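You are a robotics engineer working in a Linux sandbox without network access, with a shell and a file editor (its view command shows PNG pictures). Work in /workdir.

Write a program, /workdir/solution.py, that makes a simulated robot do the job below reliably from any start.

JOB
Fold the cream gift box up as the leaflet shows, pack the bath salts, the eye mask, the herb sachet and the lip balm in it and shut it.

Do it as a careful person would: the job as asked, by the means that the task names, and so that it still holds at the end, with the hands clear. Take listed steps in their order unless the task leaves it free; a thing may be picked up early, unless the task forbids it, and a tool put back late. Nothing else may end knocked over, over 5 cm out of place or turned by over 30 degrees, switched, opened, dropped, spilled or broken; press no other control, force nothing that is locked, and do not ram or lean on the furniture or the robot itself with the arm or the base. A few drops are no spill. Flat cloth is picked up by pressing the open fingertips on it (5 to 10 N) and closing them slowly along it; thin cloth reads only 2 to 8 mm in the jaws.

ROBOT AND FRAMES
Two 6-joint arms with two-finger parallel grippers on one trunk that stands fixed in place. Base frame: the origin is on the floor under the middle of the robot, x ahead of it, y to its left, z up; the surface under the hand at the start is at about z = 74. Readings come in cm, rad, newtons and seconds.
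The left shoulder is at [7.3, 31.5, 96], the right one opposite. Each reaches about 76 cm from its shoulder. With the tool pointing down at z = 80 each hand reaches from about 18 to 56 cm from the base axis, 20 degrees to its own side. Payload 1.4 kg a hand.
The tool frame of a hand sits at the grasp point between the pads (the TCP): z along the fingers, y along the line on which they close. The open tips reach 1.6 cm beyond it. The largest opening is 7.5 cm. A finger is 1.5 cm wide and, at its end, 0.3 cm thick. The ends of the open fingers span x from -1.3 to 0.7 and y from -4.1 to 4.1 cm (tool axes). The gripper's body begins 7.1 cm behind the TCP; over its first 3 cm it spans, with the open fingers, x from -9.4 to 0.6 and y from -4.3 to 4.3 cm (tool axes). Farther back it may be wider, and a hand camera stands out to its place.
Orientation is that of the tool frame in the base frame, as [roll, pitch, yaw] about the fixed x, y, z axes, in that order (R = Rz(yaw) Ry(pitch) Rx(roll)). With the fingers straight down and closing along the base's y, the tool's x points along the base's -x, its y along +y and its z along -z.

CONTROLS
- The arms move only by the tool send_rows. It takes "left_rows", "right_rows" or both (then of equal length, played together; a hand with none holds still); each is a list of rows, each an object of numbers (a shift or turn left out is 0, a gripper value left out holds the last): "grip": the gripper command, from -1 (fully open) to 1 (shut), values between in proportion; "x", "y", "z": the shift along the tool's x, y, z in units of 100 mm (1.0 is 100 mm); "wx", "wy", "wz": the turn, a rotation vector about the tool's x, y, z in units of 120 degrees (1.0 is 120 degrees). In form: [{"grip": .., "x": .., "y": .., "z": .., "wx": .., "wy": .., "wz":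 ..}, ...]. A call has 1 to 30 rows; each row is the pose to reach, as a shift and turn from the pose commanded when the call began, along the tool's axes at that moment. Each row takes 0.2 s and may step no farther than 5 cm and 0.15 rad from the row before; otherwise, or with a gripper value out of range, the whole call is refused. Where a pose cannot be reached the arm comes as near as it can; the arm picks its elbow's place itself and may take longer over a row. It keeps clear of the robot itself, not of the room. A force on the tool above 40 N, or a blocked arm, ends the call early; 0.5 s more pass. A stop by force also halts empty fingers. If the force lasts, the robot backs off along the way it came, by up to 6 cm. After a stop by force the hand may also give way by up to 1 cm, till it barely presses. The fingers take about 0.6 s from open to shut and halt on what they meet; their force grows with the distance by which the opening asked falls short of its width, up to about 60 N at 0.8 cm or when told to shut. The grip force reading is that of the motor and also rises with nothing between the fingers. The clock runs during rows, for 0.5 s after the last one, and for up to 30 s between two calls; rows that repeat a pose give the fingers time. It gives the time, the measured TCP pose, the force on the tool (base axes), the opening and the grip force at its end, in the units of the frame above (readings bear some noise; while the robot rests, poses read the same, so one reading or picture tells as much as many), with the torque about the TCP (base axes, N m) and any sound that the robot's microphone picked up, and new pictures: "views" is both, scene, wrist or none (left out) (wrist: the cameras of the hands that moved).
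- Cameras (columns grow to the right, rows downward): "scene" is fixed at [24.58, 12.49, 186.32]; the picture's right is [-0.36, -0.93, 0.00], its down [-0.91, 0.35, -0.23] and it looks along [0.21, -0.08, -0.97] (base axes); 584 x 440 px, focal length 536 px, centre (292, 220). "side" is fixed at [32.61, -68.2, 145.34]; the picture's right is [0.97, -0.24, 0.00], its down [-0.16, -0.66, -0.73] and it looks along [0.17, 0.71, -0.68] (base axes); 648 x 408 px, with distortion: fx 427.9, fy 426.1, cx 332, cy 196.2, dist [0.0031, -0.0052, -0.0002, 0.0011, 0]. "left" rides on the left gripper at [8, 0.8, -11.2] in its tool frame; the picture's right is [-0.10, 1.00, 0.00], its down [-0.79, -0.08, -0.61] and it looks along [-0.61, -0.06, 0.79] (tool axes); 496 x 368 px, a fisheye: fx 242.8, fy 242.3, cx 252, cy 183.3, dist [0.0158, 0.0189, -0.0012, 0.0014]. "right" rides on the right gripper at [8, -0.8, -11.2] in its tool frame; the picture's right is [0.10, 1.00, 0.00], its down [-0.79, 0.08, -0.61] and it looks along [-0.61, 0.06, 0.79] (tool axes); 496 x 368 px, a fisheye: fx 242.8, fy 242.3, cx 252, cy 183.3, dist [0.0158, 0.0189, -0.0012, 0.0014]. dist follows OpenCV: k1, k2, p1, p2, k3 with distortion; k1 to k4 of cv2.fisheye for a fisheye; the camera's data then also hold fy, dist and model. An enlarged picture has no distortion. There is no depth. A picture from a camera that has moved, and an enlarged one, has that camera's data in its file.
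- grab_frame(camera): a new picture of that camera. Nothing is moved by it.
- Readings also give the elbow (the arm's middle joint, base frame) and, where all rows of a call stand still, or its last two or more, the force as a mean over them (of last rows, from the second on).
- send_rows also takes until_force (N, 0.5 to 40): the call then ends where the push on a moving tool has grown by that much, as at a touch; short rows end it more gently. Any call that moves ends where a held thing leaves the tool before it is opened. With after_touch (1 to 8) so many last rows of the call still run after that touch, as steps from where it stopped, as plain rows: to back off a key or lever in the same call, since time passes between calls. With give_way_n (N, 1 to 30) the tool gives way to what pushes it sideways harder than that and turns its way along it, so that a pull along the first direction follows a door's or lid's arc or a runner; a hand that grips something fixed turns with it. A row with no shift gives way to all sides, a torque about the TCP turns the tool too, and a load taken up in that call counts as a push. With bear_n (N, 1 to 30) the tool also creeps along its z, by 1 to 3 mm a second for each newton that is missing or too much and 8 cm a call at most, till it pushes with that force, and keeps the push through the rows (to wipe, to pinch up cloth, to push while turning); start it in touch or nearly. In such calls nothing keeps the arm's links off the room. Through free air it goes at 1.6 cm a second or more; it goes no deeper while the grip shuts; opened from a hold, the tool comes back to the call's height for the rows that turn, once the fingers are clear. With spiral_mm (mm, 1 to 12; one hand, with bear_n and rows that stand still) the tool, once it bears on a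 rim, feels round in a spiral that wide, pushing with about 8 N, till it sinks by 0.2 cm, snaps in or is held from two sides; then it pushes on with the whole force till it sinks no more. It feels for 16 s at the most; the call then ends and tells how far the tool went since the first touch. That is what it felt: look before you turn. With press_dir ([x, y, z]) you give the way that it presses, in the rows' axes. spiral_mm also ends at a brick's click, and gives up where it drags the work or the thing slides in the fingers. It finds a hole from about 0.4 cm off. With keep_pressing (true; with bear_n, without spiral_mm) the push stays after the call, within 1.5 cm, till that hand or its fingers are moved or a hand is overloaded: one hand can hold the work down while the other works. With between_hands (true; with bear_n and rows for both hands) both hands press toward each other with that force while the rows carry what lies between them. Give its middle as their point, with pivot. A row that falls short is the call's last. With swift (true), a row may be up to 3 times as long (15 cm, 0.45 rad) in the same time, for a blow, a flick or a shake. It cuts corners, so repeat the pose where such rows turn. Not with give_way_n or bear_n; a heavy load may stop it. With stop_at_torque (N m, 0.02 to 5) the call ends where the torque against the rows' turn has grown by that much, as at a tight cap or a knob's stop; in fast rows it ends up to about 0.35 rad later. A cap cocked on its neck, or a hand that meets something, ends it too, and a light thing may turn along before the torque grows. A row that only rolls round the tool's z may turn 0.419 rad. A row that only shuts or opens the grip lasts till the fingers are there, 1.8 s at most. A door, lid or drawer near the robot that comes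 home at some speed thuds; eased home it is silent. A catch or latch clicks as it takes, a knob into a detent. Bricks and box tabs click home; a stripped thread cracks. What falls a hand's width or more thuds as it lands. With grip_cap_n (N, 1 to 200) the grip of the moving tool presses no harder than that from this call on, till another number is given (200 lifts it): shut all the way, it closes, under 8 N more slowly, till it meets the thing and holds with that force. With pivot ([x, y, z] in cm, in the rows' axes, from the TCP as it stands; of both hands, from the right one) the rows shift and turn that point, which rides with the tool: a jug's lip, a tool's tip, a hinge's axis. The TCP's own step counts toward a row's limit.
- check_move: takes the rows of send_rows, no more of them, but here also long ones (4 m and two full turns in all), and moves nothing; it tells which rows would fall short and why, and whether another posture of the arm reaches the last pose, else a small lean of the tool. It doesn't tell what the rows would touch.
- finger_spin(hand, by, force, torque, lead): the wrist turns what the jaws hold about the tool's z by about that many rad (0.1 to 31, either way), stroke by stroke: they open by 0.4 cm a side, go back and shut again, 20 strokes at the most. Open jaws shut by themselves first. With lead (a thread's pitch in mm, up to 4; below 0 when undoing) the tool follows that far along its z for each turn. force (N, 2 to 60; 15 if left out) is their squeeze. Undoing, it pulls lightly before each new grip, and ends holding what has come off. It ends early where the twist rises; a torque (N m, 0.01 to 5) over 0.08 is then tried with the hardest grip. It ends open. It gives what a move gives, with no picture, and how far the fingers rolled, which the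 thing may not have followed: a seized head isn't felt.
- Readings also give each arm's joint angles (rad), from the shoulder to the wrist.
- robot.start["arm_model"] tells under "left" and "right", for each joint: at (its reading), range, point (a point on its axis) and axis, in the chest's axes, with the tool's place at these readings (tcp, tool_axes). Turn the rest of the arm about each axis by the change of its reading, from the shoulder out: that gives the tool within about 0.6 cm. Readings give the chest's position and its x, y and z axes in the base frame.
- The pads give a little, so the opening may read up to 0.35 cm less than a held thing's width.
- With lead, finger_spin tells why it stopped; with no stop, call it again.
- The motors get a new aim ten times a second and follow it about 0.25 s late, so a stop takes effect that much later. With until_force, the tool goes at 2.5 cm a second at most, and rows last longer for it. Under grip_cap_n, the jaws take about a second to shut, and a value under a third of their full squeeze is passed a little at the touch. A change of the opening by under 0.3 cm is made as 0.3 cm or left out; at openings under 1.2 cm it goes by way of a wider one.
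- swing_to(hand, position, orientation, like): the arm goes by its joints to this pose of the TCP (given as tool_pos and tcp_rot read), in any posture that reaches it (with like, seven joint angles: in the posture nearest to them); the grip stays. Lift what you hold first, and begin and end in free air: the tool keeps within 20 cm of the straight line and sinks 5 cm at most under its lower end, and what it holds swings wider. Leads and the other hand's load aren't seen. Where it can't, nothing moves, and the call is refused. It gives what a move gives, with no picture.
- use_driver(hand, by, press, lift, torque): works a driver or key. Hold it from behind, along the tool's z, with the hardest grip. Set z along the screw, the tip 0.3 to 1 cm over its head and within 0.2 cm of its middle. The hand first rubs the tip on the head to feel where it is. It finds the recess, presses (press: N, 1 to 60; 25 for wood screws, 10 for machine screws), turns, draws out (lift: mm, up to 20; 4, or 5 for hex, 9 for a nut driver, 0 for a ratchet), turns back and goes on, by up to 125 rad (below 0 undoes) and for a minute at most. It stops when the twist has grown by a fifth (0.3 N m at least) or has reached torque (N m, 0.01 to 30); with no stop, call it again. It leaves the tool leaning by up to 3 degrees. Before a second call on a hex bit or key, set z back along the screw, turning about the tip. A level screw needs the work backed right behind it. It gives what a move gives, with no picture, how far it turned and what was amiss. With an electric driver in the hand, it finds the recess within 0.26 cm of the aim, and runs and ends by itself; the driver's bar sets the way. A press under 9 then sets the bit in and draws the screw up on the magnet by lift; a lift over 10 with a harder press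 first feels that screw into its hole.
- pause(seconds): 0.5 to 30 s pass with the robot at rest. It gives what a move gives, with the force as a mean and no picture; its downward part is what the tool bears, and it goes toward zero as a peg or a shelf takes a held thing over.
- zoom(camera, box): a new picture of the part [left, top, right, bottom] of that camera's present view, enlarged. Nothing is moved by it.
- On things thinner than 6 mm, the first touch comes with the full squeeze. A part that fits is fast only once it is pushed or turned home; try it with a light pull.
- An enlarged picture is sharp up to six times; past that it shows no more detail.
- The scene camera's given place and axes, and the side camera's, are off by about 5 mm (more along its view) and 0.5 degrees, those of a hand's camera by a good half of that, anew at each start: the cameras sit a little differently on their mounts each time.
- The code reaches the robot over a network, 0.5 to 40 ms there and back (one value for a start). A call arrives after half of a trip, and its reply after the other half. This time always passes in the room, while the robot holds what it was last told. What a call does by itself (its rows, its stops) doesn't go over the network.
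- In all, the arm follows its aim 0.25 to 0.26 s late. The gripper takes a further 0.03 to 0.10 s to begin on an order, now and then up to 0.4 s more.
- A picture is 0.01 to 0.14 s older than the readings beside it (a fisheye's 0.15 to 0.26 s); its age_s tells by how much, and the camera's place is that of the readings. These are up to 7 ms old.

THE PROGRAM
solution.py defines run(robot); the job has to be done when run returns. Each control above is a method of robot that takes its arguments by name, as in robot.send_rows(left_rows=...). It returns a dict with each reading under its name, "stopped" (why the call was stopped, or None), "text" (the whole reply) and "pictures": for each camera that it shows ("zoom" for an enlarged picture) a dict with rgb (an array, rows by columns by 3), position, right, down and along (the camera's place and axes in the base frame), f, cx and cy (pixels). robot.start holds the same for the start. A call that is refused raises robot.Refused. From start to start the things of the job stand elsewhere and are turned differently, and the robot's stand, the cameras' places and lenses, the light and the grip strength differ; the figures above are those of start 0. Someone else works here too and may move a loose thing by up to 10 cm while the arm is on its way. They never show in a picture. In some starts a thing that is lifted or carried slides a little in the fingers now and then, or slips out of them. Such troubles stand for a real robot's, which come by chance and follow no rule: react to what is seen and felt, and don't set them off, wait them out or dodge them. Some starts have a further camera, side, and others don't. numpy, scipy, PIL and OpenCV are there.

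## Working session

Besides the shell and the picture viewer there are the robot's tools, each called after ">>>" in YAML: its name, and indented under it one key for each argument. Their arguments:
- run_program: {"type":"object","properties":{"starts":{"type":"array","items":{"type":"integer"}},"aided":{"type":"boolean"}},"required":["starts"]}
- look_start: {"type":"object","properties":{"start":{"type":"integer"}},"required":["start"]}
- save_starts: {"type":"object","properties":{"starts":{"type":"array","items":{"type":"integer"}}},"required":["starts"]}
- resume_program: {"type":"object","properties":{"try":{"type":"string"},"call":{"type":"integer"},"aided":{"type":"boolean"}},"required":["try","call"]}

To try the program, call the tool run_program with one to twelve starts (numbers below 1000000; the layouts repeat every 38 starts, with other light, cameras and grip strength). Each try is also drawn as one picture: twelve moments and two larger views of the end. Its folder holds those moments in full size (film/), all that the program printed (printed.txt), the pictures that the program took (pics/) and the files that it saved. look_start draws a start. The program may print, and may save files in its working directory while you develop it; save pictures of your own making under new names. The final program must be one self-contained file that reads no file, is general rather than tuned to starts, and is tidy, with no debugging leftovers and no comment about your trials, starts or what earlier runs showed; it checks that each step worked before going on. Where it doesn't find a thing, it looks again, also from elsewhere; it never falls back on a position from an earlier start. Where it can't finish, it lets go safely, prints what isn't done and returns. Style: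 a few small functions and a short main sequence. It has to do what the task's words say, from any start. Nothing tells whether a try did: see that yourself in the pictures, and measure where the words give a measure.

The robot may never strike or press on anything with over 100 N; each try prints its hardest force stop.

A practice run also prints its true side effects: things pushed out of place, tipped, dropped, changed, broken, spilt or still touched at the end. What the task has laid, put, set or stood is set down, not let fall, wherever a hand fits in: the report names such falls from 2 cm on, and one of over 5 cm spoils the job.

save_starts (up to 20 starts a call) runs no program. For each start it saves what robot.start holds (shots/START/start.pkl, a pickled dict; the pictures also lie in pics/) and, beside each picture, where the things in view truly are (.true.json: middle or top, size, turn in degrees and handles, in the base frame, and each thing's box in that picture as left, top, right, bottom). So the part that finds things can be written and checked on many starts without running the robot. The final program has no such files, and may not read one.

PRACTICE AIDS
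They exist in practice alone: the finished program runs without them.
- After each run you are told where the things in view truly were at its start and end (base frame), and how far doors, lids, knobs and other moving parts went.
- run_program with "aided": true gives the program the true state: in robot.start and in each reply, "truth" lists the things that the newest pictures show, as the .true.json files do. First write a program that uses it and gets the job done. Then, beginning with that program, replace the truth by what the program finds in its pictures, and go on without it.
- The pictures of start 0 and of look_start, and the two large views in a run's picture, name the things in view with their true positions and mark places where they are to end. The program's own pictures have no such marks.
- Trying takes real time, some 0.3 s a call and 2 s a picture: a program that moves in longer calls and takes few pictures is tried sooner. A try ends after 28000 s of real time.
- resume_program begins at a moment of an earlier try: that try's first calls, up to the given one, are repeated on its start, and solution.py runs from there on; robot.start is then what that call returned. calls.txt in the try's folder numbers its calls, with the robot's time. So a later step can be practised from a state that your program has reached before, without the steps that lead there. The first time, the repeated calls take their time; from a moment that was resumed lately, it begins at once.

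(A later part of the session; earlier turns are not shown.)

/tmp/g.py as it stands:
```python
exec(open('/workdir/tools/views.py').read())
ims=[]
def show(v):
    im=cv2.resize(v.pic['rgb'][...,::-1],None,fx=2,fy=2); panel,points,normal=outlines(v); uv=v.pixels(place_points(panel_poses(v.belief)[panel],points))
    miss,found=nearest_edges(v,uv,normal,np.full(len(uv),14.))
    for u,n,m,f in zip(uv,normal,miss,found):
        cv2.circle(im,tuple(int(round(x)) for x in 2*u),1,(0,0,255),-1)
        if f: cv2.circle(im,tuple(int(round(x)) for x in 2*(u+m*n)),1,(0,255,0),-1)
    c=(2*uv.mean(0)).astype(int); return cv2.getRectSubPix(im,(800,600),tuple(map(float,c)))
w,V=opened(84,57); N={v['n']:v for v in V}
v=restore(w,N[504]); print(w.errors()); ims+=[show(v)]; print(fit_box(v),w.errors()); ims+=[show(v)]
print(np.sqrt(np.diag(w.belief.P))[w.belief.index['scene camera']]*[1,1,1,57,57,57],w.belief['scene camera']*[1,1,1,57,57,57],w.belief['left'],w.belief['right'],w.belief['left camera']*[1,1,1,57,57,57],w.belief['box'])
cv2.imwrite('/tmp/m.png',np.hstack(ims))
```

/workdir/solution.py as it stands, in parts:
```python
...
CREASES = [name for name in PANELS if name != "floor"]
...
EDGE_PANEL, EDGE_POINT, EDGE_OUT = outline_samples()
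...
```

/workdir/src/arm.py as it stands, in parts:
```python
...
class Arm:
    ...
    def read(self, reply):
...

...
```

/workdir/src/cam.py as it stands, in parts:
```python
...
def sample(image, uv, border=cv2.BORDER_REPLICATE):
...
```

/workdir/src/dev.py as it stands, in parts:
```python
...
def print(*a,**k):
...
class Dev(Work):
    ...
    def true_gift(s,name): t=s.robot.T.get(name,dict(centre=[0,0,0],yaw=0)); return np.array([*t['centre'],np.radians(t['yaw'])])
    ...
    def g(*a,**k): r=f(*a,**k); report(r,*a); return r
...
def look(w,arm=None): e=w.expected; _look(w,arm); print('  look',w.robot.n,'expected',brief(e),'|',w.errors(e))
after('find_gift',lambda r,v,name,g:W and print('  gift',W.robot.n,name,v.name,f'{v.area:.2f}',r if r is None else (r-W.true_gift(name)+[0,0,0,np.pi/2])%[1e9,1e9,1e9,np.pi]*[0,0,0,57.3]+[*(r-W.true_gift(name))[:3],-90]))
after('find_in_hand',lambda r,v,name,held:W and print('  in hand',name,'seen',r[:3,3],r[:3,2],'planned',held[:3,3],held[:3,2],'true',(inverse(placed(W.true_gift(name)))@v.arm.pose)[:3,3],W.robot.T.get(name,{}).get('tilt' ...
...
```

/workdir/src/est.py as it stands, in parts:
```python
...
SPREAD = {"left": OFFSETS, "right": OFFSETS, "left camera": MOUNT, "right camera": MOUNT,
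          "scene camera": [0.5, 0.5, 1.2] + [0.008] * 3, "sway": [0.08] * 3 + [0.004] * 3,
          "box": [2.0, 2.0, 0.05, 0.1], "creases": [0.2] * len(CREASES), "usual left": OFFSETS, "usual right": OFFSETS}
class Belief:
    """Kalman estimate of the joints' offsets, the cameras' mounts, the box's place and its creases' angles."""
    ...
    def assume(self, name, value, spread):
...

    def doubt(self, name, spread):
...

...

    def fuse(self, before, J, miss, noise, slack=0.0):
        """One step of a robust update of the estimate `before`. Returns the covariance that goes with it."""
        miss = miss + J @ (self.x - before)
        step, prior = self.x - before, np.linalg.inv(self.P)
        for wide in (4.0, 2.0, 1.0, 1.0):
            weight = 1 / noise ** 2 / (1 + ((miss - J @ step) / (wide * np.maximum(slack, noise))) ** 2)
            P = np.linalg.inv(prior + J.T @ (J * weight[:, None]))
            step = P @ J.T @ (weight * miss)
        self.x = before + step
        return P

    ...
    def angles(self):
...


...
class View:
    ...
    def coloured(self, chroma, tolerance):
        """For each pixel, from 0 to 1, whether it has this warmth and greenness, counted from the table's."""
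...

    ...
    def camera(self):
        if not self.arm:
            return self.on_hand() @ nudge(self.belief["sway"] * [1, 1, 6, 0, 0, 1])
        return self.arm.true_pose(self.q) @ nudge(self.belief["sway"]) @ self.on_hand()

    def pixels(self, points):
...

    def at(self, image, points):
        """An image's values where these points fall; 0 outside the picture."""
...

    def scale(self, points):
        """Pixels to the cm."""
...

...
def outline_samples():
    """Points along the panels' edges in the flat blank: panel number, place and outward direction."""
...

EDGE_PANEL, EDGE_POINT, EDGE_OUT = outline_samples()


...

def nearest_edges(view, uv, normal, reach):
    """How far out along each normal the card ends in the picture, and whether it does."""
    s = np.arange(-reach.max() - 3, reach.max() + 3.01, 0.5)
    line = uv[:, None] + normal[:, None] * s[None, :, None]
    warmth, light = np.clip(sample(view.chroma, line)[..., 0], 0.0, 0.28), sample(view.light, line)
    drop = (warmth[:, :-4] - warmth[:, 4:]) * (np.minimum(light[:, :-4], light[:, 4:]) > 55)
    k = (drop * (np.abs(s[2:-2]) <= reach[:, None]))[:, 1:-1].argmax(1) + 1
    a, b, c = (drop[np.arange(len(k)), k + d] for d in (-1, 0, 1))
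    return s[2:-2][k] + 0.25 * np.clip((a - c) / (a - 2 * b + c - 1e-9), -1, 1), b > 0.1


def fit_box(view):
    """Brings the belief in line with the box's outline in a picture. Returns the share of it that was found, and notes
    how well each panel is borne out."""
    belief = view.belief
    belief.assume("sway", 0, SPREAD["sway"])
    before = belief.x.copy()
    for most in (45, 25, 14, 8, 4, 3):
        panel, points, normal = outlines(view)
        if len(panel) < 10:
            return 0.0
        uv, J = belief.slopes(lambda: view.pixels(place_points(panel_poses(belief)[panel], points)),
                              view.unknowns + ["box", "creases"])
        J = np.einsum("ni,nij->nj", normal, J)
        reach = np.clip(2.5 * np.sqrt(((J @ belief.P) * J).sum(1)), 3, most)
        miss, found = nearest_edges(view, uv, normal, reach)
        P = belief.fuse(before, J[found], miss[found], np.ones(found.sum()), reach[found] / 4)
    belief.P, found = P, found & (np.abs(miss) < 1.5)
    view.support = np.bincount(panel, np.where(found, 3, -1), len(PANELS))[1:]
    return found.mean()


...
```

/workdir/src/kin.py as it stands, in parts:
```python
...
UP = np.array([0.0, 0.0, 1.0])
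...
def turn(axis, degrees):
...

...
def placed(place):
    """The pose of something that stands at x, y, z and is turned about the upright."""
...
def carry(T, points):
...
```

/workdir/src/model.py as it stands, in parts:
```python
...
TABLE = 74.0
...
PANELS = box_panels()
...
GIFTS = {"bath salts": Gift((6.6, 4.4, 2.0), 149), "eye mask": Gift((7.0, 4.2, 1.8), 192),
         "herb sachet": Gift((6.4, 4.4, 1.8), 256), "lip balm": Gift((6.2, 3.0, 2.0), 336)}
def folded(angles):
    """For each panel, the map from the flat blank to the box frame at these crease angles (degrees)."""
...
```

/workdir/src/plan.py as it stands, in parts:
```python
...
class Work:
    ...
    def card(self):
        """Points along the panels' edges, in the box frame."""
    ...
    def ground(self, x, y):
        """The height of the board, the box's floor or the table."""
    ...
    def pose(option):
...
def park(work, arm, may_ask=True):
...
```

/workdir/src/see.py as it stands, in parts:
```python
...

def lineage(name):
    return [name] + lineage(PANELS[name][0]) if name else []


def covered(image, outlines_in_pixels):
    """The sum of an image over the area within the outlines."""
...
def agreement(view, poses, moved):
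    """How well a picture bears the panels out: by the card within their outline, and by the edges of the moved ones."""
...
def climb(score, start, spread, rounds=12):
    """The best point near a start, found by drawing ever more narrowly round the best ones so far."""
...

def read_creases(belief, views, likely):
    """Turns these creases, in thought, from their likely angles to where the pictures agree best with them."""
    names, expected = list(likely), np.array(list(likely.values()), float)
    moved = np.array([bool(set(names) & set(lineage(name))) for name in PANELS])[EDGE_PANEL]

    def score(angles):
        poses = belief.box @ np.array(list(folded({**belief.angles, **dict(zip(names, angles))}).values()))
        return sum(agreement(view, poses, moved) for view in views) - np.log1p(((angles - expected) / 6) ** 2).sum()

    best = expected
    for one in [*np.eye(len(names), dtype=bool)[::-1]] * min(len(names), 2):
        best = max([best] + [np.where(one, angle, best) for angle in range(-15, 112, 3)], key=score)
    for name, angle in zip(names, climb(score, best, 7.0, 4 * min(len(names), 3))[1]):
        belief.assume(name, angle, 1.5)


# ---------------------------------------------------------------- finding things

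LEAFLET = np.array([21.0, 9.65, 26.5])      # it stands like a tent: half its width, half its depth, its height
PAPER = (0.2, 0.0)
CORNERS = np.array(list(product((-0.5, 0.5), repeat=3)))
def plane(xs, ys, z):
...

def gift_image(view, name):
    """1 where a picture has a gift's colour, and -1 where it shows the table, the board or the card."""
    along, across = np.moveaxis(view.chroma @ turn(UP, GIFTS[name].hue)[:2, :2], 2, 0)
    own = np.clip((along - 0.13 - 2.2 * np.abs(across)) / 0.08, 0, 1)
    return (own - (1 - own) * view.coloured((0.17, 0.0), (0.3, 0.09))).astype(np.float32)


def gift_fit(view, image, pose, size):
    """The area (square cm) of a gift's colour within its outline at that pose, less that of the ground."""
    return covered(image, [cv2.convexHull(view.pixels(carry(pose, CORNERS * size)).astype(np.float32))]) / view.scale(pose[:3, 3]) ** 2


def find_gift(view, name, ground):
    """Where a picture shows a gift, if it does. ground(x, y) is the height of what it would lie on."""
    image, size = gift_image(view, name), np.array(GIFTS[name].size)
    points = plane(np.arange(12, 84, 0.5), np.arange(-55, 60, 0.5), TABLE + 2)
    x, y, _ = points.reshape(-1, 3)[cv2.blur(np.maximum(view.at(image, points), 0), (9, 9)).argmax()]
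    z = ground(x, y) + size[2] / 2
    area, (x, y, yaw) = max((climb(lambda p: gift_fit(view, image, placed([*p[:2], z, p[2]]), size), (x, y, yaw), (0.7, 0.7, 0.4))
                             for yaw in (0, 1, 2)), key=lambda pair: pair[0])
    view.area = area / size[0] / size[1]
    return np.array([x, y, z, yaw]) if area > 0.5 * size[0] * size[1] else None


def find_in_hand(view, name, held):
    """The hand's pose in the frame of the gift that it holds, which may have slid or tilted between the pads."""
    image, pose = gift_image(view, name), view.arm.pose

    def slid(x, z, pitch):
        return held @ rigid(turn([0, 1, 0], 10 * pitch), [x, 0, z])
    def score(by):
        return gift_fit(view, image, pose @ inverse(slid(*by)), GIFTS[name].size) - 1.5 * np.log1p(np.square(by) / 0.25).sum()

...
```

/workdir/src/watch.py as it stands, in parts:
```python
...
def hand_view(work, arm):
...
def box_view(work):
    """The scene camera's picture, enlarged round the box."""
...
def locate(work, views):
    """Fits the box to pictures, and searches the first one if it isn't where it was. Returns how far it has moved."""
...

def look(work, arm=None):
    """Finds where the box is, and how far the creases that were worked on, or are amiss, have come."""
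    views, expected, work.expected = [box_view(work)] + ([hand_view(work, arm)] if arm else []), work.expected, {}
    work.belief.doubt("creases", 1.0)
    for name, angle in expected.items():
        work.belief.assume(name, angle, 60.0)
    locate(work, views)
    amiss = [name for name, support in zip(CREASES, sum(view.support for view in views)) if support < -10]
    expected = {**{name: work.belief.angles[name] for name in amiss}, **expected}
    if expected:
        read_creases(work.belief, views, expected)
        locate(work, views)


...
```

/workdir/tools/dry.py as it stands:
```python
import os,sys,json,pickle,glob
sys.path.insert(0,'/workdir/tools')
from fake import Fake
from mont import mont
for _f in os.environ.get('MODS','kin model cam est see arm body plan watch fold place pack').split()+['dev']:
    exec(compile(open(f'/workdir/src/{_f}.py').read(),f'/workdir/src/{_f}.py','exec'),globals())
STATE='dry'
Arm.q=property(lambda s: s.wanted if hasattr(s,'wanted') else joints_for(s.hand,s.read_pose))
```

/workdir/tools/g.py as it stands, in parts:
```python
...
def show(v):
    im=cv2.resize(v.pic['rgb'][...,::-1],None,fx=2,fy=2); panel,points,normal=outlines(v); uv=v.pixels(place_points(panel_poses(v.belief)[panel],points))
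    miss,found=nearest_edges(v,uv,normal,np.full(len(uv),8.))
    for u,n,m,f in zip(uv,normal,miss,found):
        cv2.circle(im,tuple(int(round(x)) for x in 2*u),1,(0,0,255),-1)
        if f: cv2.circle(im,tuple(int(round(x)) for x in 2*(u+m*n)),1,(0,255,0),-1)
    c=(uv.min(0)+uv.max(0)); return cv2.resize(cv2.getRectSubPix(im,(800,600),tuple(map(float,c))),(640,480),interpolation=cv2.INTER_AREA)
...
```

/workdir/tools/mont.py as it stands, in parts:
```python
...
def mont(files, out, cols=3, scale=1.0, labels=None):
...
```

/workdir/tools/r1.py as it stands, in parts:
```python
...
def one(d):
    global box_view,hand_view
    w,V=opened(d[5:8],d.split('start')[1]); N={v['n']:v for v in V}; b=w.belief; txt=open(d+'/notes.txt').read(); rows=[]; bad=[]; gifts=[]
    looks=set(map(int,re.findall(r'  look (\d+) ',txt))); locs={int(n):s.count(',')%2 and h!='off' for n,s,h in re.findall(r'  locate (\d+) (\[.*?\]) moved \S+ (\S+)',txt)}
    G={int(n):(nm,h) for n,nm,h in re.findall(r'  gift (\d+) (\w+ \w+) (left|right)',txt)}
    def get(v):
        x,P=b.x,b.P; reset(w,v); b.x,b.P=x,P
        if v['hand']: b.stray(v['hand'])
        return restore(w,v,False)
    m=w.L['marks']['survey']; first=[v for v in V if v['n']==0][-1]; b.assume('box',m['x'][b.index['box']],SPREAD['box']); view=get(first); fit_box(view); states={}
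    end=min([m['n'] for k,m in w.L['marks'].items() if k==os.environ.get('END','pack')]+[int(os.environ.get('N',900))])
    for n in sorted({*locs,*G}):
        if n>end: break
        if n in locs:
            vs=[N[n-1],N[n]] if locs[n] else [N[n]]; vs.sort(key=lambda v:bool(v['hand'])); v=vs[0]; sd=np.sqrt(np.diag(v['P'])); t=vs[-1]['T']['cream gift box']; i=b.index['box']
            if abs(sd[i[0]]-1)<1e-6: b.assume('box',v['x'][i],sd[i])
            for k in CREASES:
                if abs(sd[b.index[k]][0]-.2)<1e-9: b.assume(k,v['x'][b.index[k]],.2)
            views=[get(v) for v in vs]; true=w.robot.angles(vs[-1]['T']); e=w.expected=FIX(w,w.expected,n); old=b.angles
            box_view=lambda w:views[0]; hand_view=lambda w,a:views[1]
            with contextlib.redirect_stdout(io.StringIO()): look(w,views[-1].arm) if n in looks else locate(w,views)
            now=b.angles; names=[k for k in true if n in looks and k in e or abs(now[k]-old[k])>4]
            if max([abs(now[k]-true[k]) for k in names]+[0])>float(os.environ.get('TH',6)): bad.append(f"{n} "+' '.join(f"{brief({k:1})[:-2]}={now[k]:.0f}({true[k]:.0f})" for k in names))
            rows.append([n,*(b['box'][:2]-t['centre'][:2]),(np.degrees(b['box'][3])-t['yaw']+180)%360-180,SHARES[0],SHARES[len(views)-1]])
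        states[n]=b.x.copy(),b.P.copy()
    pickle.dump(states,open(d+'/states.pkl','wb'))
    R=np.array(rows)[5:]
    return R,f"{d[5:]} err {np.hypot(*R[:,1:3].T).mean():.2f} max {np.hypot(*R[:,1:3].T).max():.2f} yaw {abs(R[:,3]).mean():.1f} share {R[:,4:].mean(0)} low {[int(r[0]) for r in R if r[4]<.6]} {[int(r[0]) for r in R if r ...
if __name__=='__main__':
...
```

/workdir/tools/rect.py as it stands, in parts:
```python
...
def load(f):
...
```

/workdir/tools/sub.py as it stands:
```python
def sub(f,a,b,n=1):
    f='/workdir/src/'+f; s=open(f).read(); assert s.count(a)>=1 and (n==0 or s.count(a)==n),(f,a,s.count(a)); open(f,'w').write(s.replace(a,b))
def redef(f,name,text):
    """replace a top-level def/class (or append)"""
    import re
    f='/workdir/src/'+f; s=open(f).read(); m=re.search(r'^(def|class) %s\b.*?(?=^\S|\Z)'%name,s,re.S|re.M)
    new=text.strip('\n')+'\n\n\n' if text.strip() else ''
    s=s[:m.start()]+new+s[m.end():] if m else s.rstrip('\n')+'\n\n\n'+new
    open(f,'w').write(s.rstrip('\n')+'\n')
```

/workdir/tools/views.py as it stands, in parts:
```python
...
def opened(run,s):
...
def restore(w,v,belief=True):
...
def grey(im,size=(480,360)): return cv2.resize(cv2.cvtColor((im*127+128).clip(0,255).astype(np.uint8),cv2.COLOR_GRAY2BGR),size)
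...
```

View /tmp/m.png

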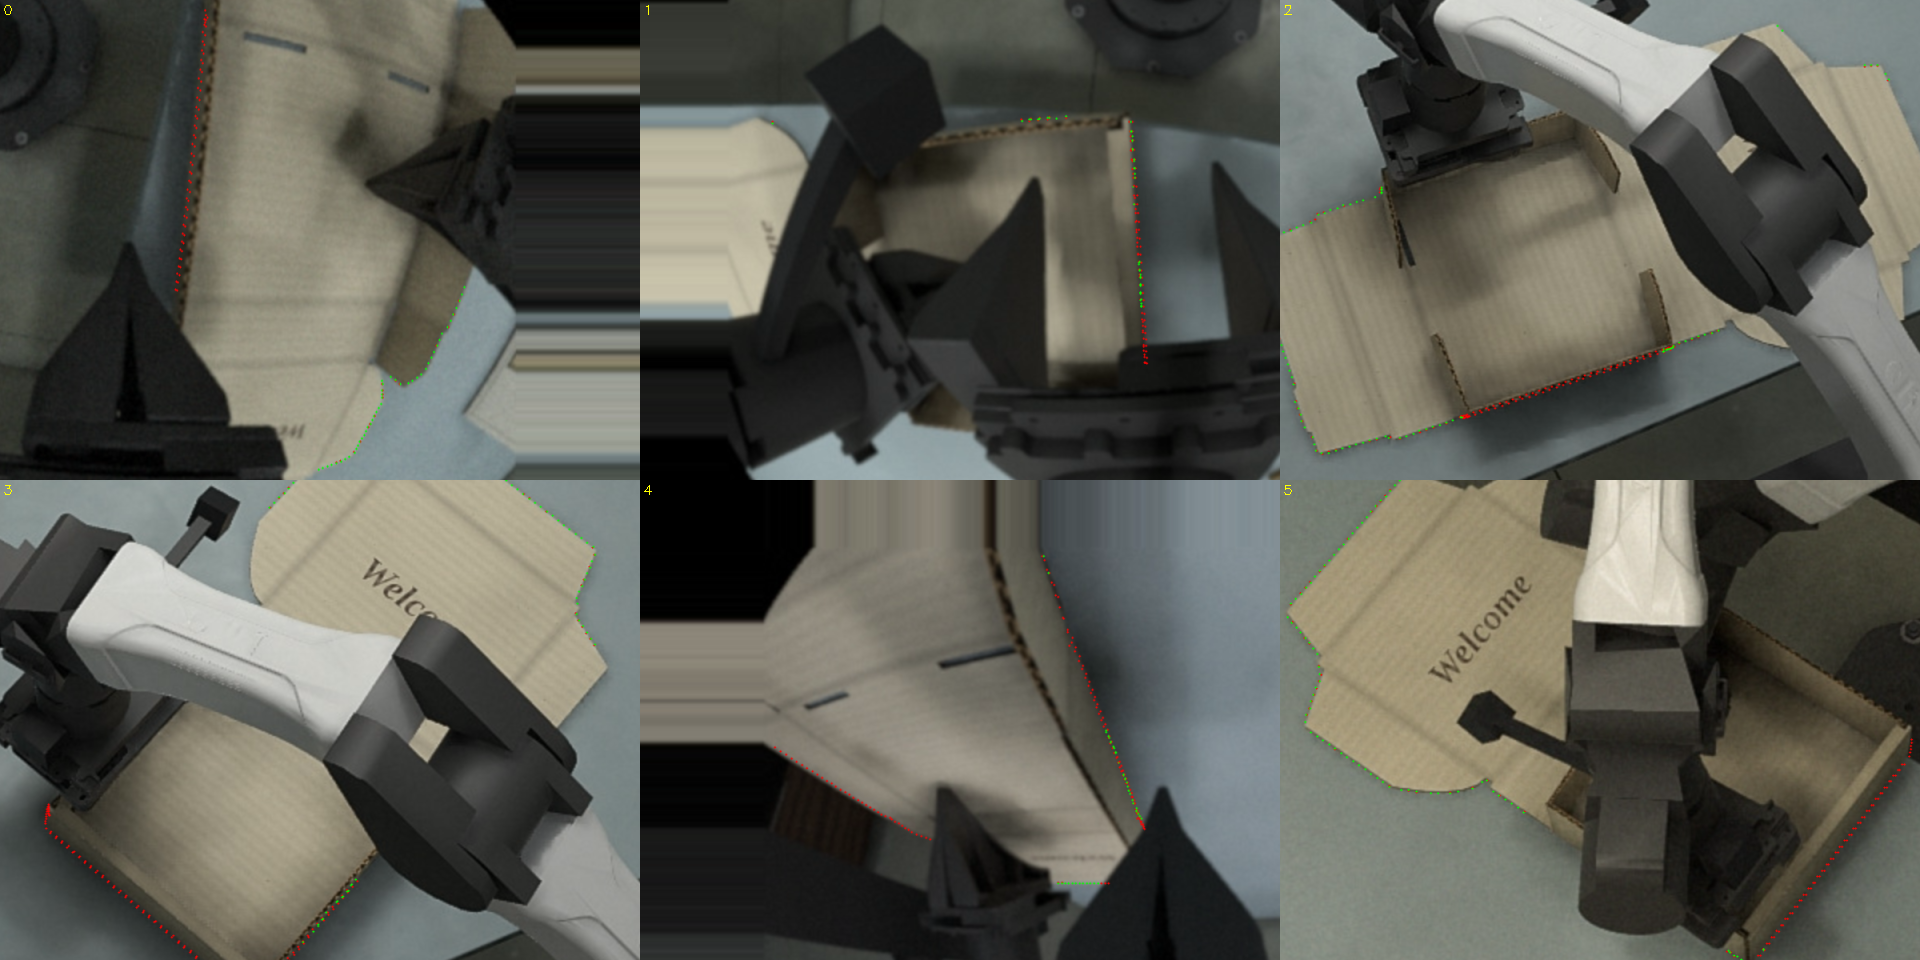

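```bash
cd /workdir; cat > /tmp/h.py <<'E'
exec(open('/workdir/tools/dry.py').read())
b=Belief()
for d in sorted(glob.glob('runs/08[34]_start*/states.pkl')):
    S=pickle.load(open(d,'rb')); txt=open(d[:-10]+'notes.txt').read(); raw=re.search(r'real.*?off (\S+ \S+ \S+)',txt)[1]; ks=sorted(S)
    print(d[5:-11],'raw',raw,*[(S[k][0][b.index['scene camera']]*[1,1,1,57,57,57]).round(1) for k in (ks[5],ks[-1])],(np.sqrt(np.diag(S[ks[-1]][1]))[b.index['scene camera']]*[1,1,1,57,57,57]).round(1))
E
python3 /tmp/h.py
```

```text
083_start0 raw 0.4 0.1 0.1 [ 0.  -0.3  0.1 -0.5  0.7  1. ] [-0.2  0.   0.4 -0.2  1.   2. ] [0.1 0.2 0.1 0.1 0.1 0.2]
083_start16 raw 0.3 -0.1 0.4 [-0.1  0.6  0.1 -0.1  0.2 -0.4] [ 0.   1.2  0.1  0.1 -0.  -0.8] [0.2 0.2 0.1 0.1 0.1 0.2]
083_start19 raw -0.8 -0.3 0.0 [-0.3 -0.5  1.7  0.3  0.5  0.6] [-0.2 -0.   1.6  0.3  0.7  1.1] [0.2 0.2 0.1 0.1 0.1 0.3]
083_start2 raw 0.2 0.9 -0.2 [ 0.1  0.2  1.3 -0.2  0.6  0.2] [ 0.1  0.6  1.4 -0.2  0.7  0.1] [0.2 0.1 0.1 0.1 0.1 0.2]
083_start32 raw 0.8 -0.2 -0.2 [-0.3  0.3  1.1 -0.1  0.1 -0.1] [-0.5  0.4  1.3 -0.1  0.3 -0.6] [0.2 0.2 0.1 0.1 0.1 0.2]
083_start5 raw 0.3 0.5 -0.2 [-0.3  0.4  0.2  0.1 -0.  -0.1] [-0.   0.5  0.  -0.1 -0.2  0. ] [0.2 0.2 0.1 0.1 0.1 0.2]
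083_start8 raw -0.3 -0.1 0.3 [ 0.4  0.1  0.2 -0.6  0.   0.6] [-0.1  0.   0.3 -1.1  0.3  1.7] [0.2 0.2 0.1 0.1 0.1 0.2]
083_start9 raw -1.6 -0.3 0.5 [ 0.2 -0.7  2.1 -0.2  0.4  0. ] [ 0.  -1.3  2.2 -0.5  0.6  0.1] [0.2 0.2 0.1 0.1 0.1 0.3]
084_start38 raw -1.4 0.4 0.1 [0.7 0.2 0.7 0.1 0.1 1.4] [-0.2  0.7  0.5 -0.1  0.8  3.1] [0.1 0.1 0.1 0.1 0.1 0.2]
084_start40 raw 0.3 1.2 0.3 [-0.2  0.3  1.3 -0.   0.8  0.3] [0.  0.5 1.3 0.  1.1 0.8] [0.1 0.1 0.1 0.  0.1 0.2]
084_start47 raw -0.9 -1.6 -0.1 [-0.3 -0.9  1.3  0.1 -0.   0.1] [-0.4 -0.8  1.6  0.2 -0.1 -0.3] [0.1 0.1 0.1 0.1 0.1 0.1]
084_start49 raw 0.4 0.3 -0.3 [ 0.   0.1  0.4  0.1 -0.4  0.3] [-0.9  0.3  0.5  0.2 -0.1  0.6] [0.1 0.1 0.1 0.  0.1 0.1]
084_start57 raw 0.4 -0.1 0.5 [-0.4 -0.2  1.7 -0.7 -0.   0.7] [-2.2 -0.9  2.1 -0.6  0.5  2. ] [0.2 0.1 0.1 0.  0.1 0.1]
```

```bash
cd /workdir; python3 tools/views.py 84:40:581,595,639 84:57:544,587,573
```

```text
(no output)
```

View /tmp/m.png

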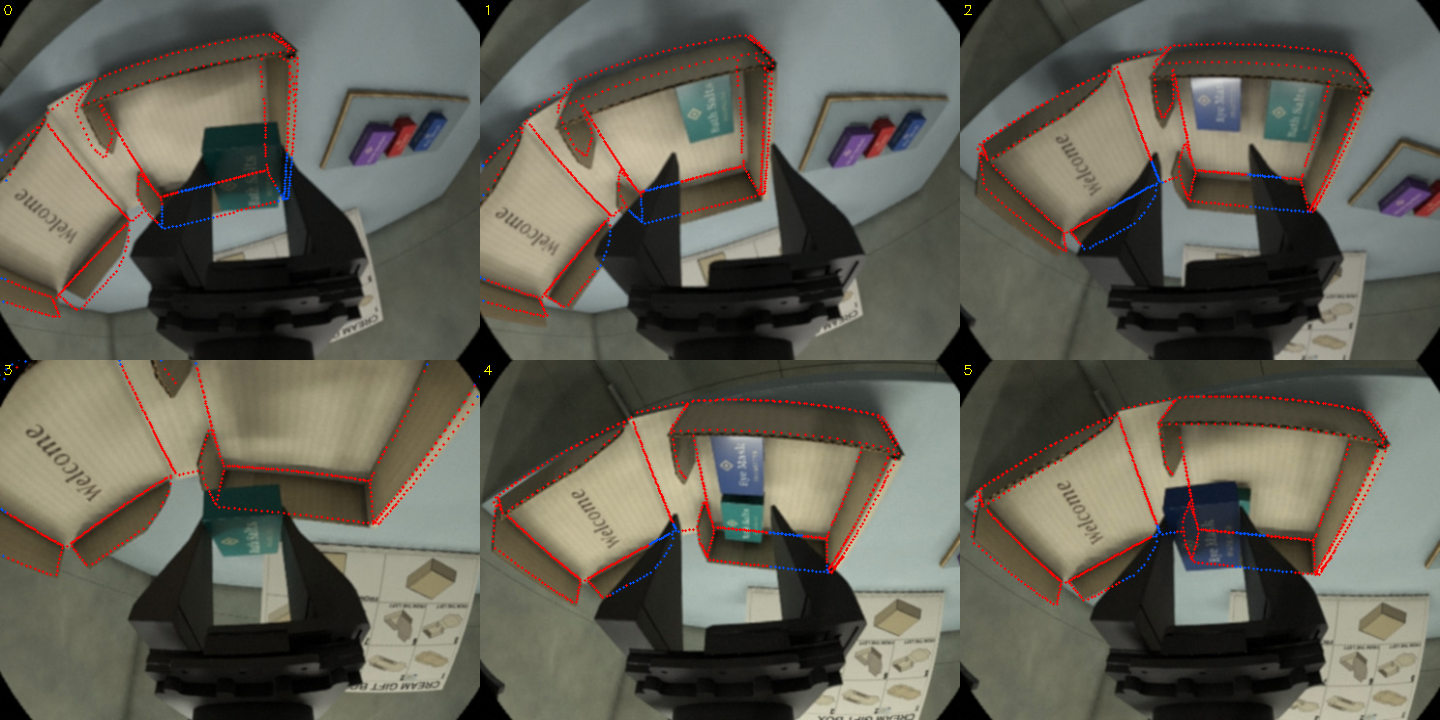

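```bash
cd /workdir; cat tools/v2.py; python3 - <<'E'
import sys; sys.path.insert(0,'tools')
from sub import sub,redef
sub('est.py','[0.5, 0.5, 1.2] + [0.008] * 3','[0.4, 0.4, 1.2, 0.006, 0.006, 0.001]')
sub('est.py','[1, 1, 6, 0, 0, 1]','[1, 1, 6, 0, 0, 0.7]')
redef('est.py','nearest_edges','''
def nearest_edges(view, uv, normal, reach):
    """How far out along each normal the card ends in the picture, whether it does, and whether it is too dark to tell."""
    s = np.arange(-reach.max() - 3, reach.max() + 3.01, 0.5)
    line = uv[:, None] + normal[:, None] * s[None, :, None]
    warmth = np.mean([sample(view.chroma, line + aside * normal[:, None, ::-1] * [1, -1])[..., 0] for aside in (-2, 0, 2)], 0)
    warmth, light = np.clip(warmth, 0.02, 0.3), sample(view.light, line)
    drop = (warmth[:, :-4] - warmth[:, 4:]) * (np.minimum(light[:, :-4], light[:, 4:]) > 42)
    k = (drop * (np.abs(s[2:-2]) <= reach[:, None]))[:, 1:-1].argmax(1) + 1
    a, b, c = (drop[np.arange(len(k)), k + d] for d in (-1, 0, 1))
    return s[2:-2][k] + 0.25 * np.clip((a - c) / (a - 2 * b + c - 1e-9), -1, 1), b > 0.08, sample(view.light, uv) < 60
''')
sub('est.py','''        miss, found = nearest_edges(view, uv, normal, reach)
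        P = belief.fuse(before, J[found], miss[found], np.ones(found.sum()), reach[found] / 4)
    belief.P, found = P, found & (np.abs(miss) < 1.5)
    view.support = np.bincount(panel, np.where(found, 3, -1), len(PANELS))[1:]
    return found.mean()''','''        miss, found, dark = nearest_edges(view, uv, normal, reach)
        P = belief.fuse(before, J[found], miss[found], np.ones(found.sum()), reach[found] / 4, EDGE_WORTH)
    belief.P, found = P, found & (np.abs(miss) < 2)
    view.support = np.bincount(panel, np.where(found, 3, dark - 1), len(PANELS))[1:]
    return found.sum() / ((found | ~dark).sum() + 2)''')
sub('est.py','def fuse(self, before, J, miss, noise, slack=0.0):','def fuse(self, before, J, miss, noise, slack, worth=1.0):')
sub('est.py','weight = 1 / noise','weight = worth / noise')
sub('est.py','EDGE_PANEL, EDGE_POINT, EDGE_OUT = outline_samples()','EDGE_PANEL, EDGE_POINT, EDGE_OUT = outline_samples()\nEDGE_WORTH = 0.25       # neighbouring points err alike, so each counts for less')
redef('see.py','gift_image','''
def gift_image(view, name):
    """1 where a picture has a gift's colour, less for the glare on its top, and -1 for the table, the board or the card."""
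    along, across = np.moveaxis(view.chroma @ turn(UP, GIFTS[name].hue)[:2, :2], 2, 0)
    own = np.clip((along - 0.11 - 2.2 * np.abs(across)) / 0.08, 0, 1)
    glare = np.clip(10 * (view.light * view.table.sum() / (view.light * view.table).sum() - 1.1), 0, 1) * (view.chroma[..., 0] < 0.17)
    return (own + (1 - own) * (0.3 * glare - (1 - glare) * view.coloured((0.17, 0.0), (0.28, 0.09)))).astype(np.float32)
''')
redef('see.py','gift_fit','''
def gift_fit(view, image, pose, size):
    """The number of pixels of a gift's colour within its outline at that pose, less that of the ground."""
    return covered(image, [cv2.convexHull(view.pixels(carry(pose, CORNERS * size)).astype(np.float32))])
''')
redef('see.py','find_gift','''
def find_gift(view, name, ground):
    """Where a picture shows a gift, if it does. ground(x, y) is the height of what it would lie on."""
    image, size = gift_image(view, name), np.array(GIFTS[name].size)
    points = plane(np.arange(12, 84, 0.5), np.arange(-55, 60, 0.5), TABLE + 2)
    colour = cv2.blur(np.maximum(2 * view.at(image, points) - 1, 0), (9, 9))
    x, y, _ = points.reshape(-1, 3)[colour.argmax()]
    z = ground(x, y) + size[2] / 2
    whole = size[0] * size[1] * view.scale([x, y, z]) ** 2

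    def score(place):
        return gift_fit(view, image, placed(place), size) / whole - 0.015 * (place[2] - z) ** 2

    share, place = max((climb(score, (x, y, z, yaw), (0.8, 0.8, 0.5 if view.arm else 0.001, 0.4), 16) for yaw in (0, 1, 2)), key=lambda pair: pair[0])
    view.area = share, colour.max()
    return place if share > 0.25 and colour.max() > 0.05 else None
''')
sub('see.py','GIFTS[name].size) - 1.5 *','GIFTS[name].size) / view.scale(pose[:3, 3]) ** 2 - 1.5 *')
sub('dev.py',"f'{v.area:.2f}'","np.array(v.area)")
s=open('tools/g.py').read().replace('miss,found=','miss,found,_='); open('tools/g.py','w').write(s)
s=open('tools/r1.py').read()
s=s.replace("        states[n]=","""        if n in G and len(gifts)<8:
            view=get(N[n if N[n]['hand'] else n-1]); g=find_gift(view,G[n][0],w.ground); t=w.true_gift(G[n][0])
            gifts.append(f"{n}:{view.area[0]:.1f} "+('None' if g is None else ' '.join('%.1f'%x for x in (g-t)[:3])+' %.0f'%((np.degrees(g-t)[3]+90)%180-90)))
        states[n]=""").replace("' | '.join(bad)","' | '.join(bad+gifts)")
open('tools/r1.py','w').write(s)
E
export OMP_NUM_THREADS=1 OPENBLAS_NUM_THREADS=1; time N=720 python3 tools/r1.py 84:38 84:40 84:49 84:57 83:8 83:0
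```

```text
exec(open('/workdir/tools/dry.py').read())
from multiprocessing import Pool
def one(s):
    w=Dev(Fake(s)); t=time.time(); survey(w); out=f'{s} '
    for arm in (None,*w.arms):
        v=seen(w,w.robot.start['pictures'][arm.hand if arm else 'scene'],arm); out+=' '+v.name[0]+':'
        for n in GIFTS:
            r=find_gift(v,n,w.ground); T=w.true_gift(n)
            if r is None: out+=f' -{v.area:.1f}' if v.shows(T[None,:3])[0] else ' .'
            else:
                e=np.linalg.norm((r-T)[:2]); a=abs((r-T)[3]*57.3+90)%180-90 if 0 else abs(((r-T)[3]*57.3+90)%180-90)
                out+=f' {v.area:.1f}'+(f'(!{e:.0f},{a:.0f})' if e>(6 if arm else 2.5) or a>12 else '')
    return out
if __name__=='__main__':
    for r in Pool(2).map(one,range(38)): print(r)
084_start38 err 1.09 max 1.50 yaw 0.4 share [0.98 0.91] low [] [371] | 514 b=21(34) wing+=99(88) lid=40(25) flap=-4(-2) | 531 b=37(28) lid=16(27) flap=2(-2) wing-=92(89) | 562:0.8 -1.1 -1.5 -0.6 -0 | 587:0.3 0.6 -2.2 -1.4 2 | 597:0.8 -0.9 -1.6 -0.5 0 | 622:0.1 None | 632:0.6 -0.2 -1.8 -0.4 -1 | 634:0.6 -0.4 -1.9 -0.3 -1 | 659:0.9 -0.6 -1.2 0.0 -0 | 661:0.9 -1.0 -1.3 -0.5 -1
084_start40 err 0.89 max 1.26 yaw 0.3 share [0.98 0.94] low [] [] | 370 f=41(43) top=43(2) inner=20(62) | 36:0.7 -1.2 0.1 -0.7 -0 | 571:0.7 -0.8 -0.8 -0.6 -0 | 596:0.2 None | 606:0.0 None | 608:-0.5 None | 610:-0.0 None | 612:0.9 -0.7 -0.3 -1.1 -0 | 615:0.7 -0.7 -0.9 -0.9 1
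084_start49 err 0.14 max 0.30 yaw 0.2 share [0.98 0.94] low [] [] | 330 f=45(43) top=12(1) inner=47(60) | 495 b=28(29) flap=3(-2) lid=32(33) wing-=81(89) | 531 b=24(16) flap=92(78) lid=24(31) | 536:1.0 -0.4 -0.2 -0.5 -1 | 561:0.6 0.5 -0.6 -0.8 -1 | 571:0.8 -0.2 -0.4 -0.7 -0 | 596:0.3 1.6 -0.3 -1.0 1 | 606:0.7 -0.2 -0.2 -0.8 -0 | 629:0.8 0.5 -0.5 -0.2 -0 | 631:0.9 -0.1 -0.0 -0.7 -1 | 653:1.1 -0.1 -0.3 0.6 -1
084_start57 err 0.46 max 0.74 yaw 0.3 share [0.98 0.94] low [] [] | 271 f=19(19) s-=89(83) | 317 f=40(38) top=12(2) inner=63(74) | 451 b=36(41) wing+=83(85) lid=24(18) flap=1(5) | 489 b=41(37) lid=17(21) flap=4(-3) wing-=90(89) | 531:0.6 -0.1 -1.5 -0.6 -0 | 559:1.0 -0.2 -0.5 -0.1 0 | 561:0.7 0.0 -1.3 -0.9 -1 | 563:1.0 0.0 -1.4 -0.7 -0 | 588:0.4 1.8 -0.8 -0.7 0 | 598:0.6 -0.3 -1.1 -0.9 -0 | 608:0.6 -0.2 -0.9 -0.7 1 | 610:0.6 -0.4 -0.9 -0.7 -0
083_start8 err 0.81 max 1.04 yaw 0.3 share [0.97 0.85] low [] [140] | 
083_start0 err 0.52 max 0.65 yaw 0.4 share [0.96 0.92] low [] [] | 98 s-=24(17) | 285 inner=12(0) s-=84(80) fE-=89(0) | 361 s+=73(80) fE+=91(69) | 33:0.8 -1.2 -0.1 -0.1 7
all 0.65 0.31 [0.97 0.92]
real	2m43.302s
user	5m13.305s
sys	0m3.270s
```

```bash
cd /workdir; cat > /tmp/g.py <<'E'
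exec(open('/workdir/tools/views.py').read())
ims=[]
for s,n,name in ((49,571,None),(57,598,'herb sachet'),(40,615,'eye mask'),(38,632,None)):
    w,V=opened(84,s); v=restore(w,min(V,key=lambda v:abs(v['n']-n))); w.belief.x,w.belief.P=pickle.load(open(f'runs/084_start{s}/states.pkl','rb'))[n]
    name=re.search(r'gift %d (\w+ \w+)'%n,open(f'runs/084_start{s}/notes.txt').read())[1]
    G=find_gift(v,name,w.ground); c=tuple(map(float,3*v.pixels(G[None,:3])[0]+1))
    for im in (v.pic['rgb'][...,::-1],grey(gift_image(v,name),v.light.shape[::-1])):
        im=cv2.resize(im,None,fx=3,fy=3)
        cv2.polylines(im,[cv2.convexHull((3*v.pixels(carry(placed(G),CORNERS*GIFTS[name].size))+1.5).astype(np.int32))],True,(0,255,0),1); ims+=[cv2.getRectSubPix(im,(360,360),c)]
mont(ims[::2]+ims[1::2],'/tmp/m.png',4)
print([(k,t['size']) for k,t in w.robot.T.items() if k in GIFTS])
E
python3 /tmp/g.py
```

```text
[('bath salts', [6.6, 4.4, 2.0]), ('eye mask', [7.0, 4.2, 1.8]), ('herb sachet', [6.4, 4.4, 1.8]), ('lip balm', [6.2, 3.0, 2.0])]
```

View /tmp/m.png

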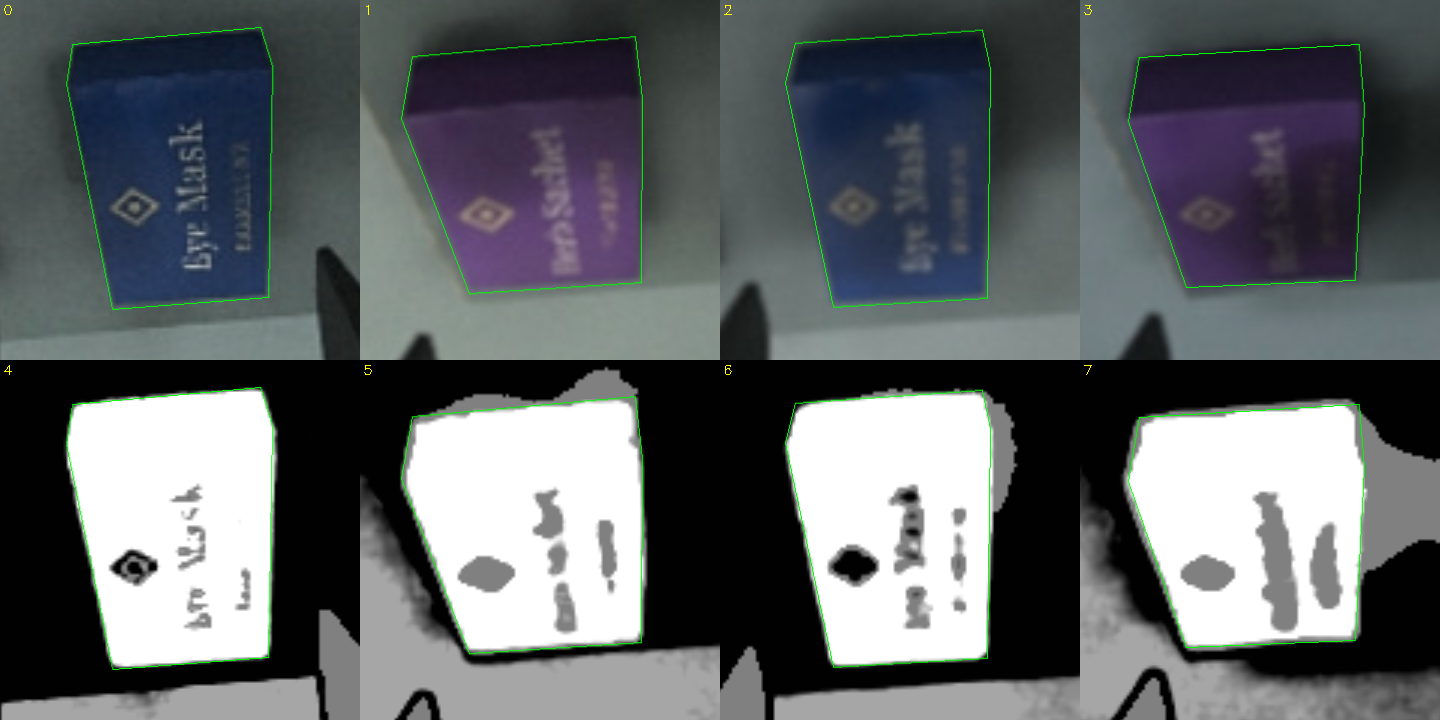

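```bash
cd /workdir; python3 - <<'E'
import sys; sys.path.insert(0,'tools')
from sub import sub,redef
sub('see.py','''    glare = np.clip(10 * (view.light * view.table.sum() / (view.light * view.table).sum() - 1.1), 0, 1) * (view.chroma[..., 0] < 0.17)''',
'''    usual = np.percentile(np.append(view.light[view.table > 0.5], 128), 90)
    glare = np.clip(10 * (view.light / usual - 1.05), 0, 1) * (view.chroma[..., 0] < 0.17)''')
sub('see.py','carry(pose, CORNERS * size)).astype','carry(pose, CORNERS * np.subtract(size, 0.08))).astype')
E
python3 tools/tr.py 84 40 1819 1951 b,lid,flap,w+,w- 12 | cut -c1-130; python3 - <<'E'
import json,glob,pickle
for t in json.load(open(glob.glob('/workdir/shots/0/pics/*scene*.true.json')[0])) if 0 else pickle.load(open('/workdir/runs/084_start40/log.pkl','rb'))['log'][0]['truth']:
    if 'flap' in t['name'] or 'wing' in t['name'] or 'back wall' in t['name']: print(t)
E
```

```text
1819 [15. 28. 76. 89. 87.] [39.3 -9.5 74.1] 166.0 0 F None None None None
1846 [15. 40. 77. 89. 87.] [ 39.9 -18.1  74.1] -151.0 0 F [-3.4, 3.6, 8.9] [2.9, -1.0, -2.0] 0.0 7.5
1858 [15. 53. 77. 89. 87.] [ 39.8 -18.1  74.2] -151.0 0 F [-2.0, 2.8, 8.2] [4.2, 0.0, 0.3] 0.0 7.5
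1863 [15. 66. 73. 89. 87.] [ 39.8 -18.1  74.1] -151.0 0 F [-3.1, 3.9, 8.8] [0.8, -1.1, 6.6] 0.0 7.5
1869 [ 15.  59. 156.  89.  87.] [ 39.5 -17.5  74.1] -152.0 0 F [3.0, -2.7, -3.3] [-0.5, -0.5, 4.5] 0.0 2.05
1870 [ 15.  43. 172.  89.  87.] [ 37.3 -14.8  74.1] -155.0 0 F [3.6, -3.9, -2.9] [-1.2, -2.9, 1.1] 0.0 0.81
1872 [ 84.  43. 172.  89.  87.] [ 37.3 -14.7  74.1] -155.0 0 F [-0.7, -0.4, -0.6] [0.6, -1.9, 2.9] 0.0 0.78
1874 [ 67.  34. 172.  89.  87.] [ 27.3 -35.7  78.4] -154.0 3 F [2.8, 1.0, 0.8] [4.9, 1.5, 1.7] 0.0 0.93
1877 [ 42.  34. 172.  89.  87.] [ 27.8 -36.   74.1] -154.0 0 F [-0.4, -0.3, 0.1] [0.3, -0.8, 1.7] 0.0 3.41
1885 [ 42.  35. 104.  89.  87.] [ 27.8 -36.   74.1] -154.0 0 F [0.0, 0.3, 0.2] [1.1, 1.3, 1.7] 0.0 3.41
1933 [ 42.  50. 104.  89.  79.] [ 36.3 -17.   74.1] -148.0 0 F [-4.0, 3.9, 4.5] [1.7, -1.2, 1.5] 0.0 7.5
1939 [ 72.  54. 160.  89.  74.] [ 35.4 -14.6  74.1] -158.0 0 F [-3.7, 3.5, 5.0] [0.4, -10.1, 23.7] 0.0 3.72
1940 [ 75.  56. 172.  93.  55.] [ 35.5 -14.6  74.2] -158.0 0 F [-2.2, 4.1, 1.5] [-1.9, -0.7, 0.7] 0.0 3.41
1943 [ 75.  56. 172.  92.  70.] [ 35.5 -14.6  74.2] -158.0 0 F [4.1, -3.1, -3.1] [0.1, -0.4, -0.6] 0.0 3.41
1949 [ 61.  30. 172.  90.  70.] [ 28.6 -40.4  79.6] -153.0 29 F [3.3, 0.7, 0.8] [4.1, 1.7, 1.3] 0.0 3.44
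{'name': 'cream gift box back wall', 'centre': [38.8, -25.1, 74.1], 'moves': 'turns', 'axis': [-0.96, -0.28, 0.0], 'pivot': [38.2, -22.7, 74.1], 'now': -0.0, 'shut_open': [90.0, 0.0]}
```

```bash
cd /workdir; python3 - <<'E'
import sys; sys.path.insert(0,'tools')
from sub import sub,redef
redef('watch.py','look','''
def look(work, arm=None, away=False):
    """Finds where the box is, and how far the creases that were worked on, or are amiss, have come.
    The arm's camera helps; then that arm may go away, out of the scene camera's view."""
    views = [hand_view(work, arm)] if arm else []
    if away:
        read_box(work, [box_view(work), *views])
        park(work, arm)
    read_box(work, [box_view(work), *views])
    work.expected = {}
''')
sub('watch.py','def look(work','''def read_box(work, views):
    """The front wall's top is too narrow to be read."""
    work.belief.doubt("creases", [0.8 * (name != "top") for name in CREASES])
    for name, angle in work.expected.items():
        work.belief.assume(name, angle, 10.0)
    locate(work, views)
    amiss = [name for name, support in zip(CREASES, sum(view.support for view in views)) if support < -10 and name != "top"]
    likely = {**{name: work.belief.angles[name] for name in amiss}, **work.expected}
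    if likely:
        read_creases(work.belief, views, likely)
        locate(work, views)


def look(work''')
redef('see.py','read_creases','''
def read_creases(belief, views, likely):
    """Turns these creases, in thought, from their likely angles to where the pictures agree best with them."""
    names = [name for name in CREASES if name in likely]
    expected = np.array([likely[name] for name in names], float)
    moved = np.array([bool(set(names) & set(lineage(name))) for name in PANELS])[EDGE_PANEL]

    def score(angles):
        poses = belief.box @ np.array(list(folded({**belief.angles, **dict(zip(names, angles))}).values()))
        return sum(agreement(view, poses, moved) for view in views) - TRUST * np.log1p(((angles - expected) / 6) ** 2).sum()

    alone = np.eye(len(names))
    against_next = [one - other for (name, one), (child, other) in product(zip(names, alone), repeat=2) if PANELS[child][0] == name]
    best = expected
    for way in [*alone, *against_next] * min(len(names), 2):
        best = max([best] + [angles for by in range(-120, 121, 3) if np.all(np.abs((angles := best + by * way) - 48) < 64)], key=score)
    for name, angle in zip(names, climb(score, best, 5.0, 4 * min(len(names), 3))[1]):
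        belief.assume(name, angle, 2.0)
''')
sub('see.py','def lineage(name)','TRUST = 1.5         # how much the likely angles count against the pictures\n\n\ndef lineage(name)')
E
cat > /tmp/fix.py <<'E'
def FIX(w,e,n):
    e={k:v for k,v in e.items() if k!='top'}
    if e.get('flap',0)>60 and e['back']<60: e.update(back=16,lid=27,flap=78)
    return e
E
export OMP_NUM_THREADS=1 OPENBLAS_NUM_THREADS=1; time END=lid TH=5 P="$(cat /tmp/fix.py)" python3 tools/r1.py 84:38 84:40 84:49 84:57 84:47 83:32 | cut -c1-400; N=340 P="$(cat /tmp/fix.py)" python3 tools/r1.py 84:56 83:19
```

```text
084_start38 err 1.06 max 1.63 yaw 0.5 share [0.98 0.91] low [] [371] | 514 b=29(34) wing+=84(88) lid=30(25) flap=-4(-2) | 531 b=32(28) lid=22(27) flap=1(-2) wing-=90(89)
084_start40 err 0.87 max 1.24 yaw 0.3 share [0.98 0.94] low [] [] | 36:0.7 -1.7 0.3 -0.2 -2
084_start49 err 0.12 max 0.23 yaw 0.2 share [0.98 0.96] low [] [] | 
084_start57 err 0.44 max 0.74 yaw 0.3 share [0.98 0.94] low [] [] | 271 f=18(19) s-=89(83) | 436 b=33(40) lid=29(19) flap=6(9) | 451 b=36(41) wing+=85(85) lid=23(18) flap=2(5) | 489 b=38(37) lid=21(21) flap=3(-3) wing-=91(89) | 526 b=16(18) lid=27(22) flap=90(78)
084_start47 err 0.33 max 2.40 yaw 0.3 share [0.94 0.91] low [522, 528, 548] [528] | 265 fE-=90(77) s-=80(80) | 363 inner=73(76) f=40(34) | 484 b=33(32) lid=30(32) flap=21(10) | 542 b=30(30) lid=29(32) wing-=93(89) flap=13(-2) | 607 flap=4(-2)
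083_start32 err 0.54 max 0.69 yaw 0.3 share [0.97 0.95] low [] [] | 249 fE-=93(8) s-=83(82) | 33:0.8 -0.8 0.2 -0.1 -2
all 0.56 0.31 [0.97 0.93]
084_start56 err 0.95 max 1.18 yaw 0.3 share [0.98 0.94] low [] [] | 36:0.0 None | 38:0.8 -0.5 0.6 -0.2 -0
083_start19 err 0.43 max 0.57 yaw 0.4 share [0.94 0.93] low [] [] | 
all 0.75 0.37 [0.96 0.93]
real	3m30.982s
user	6m11.608s
sys	0m3.408s
```

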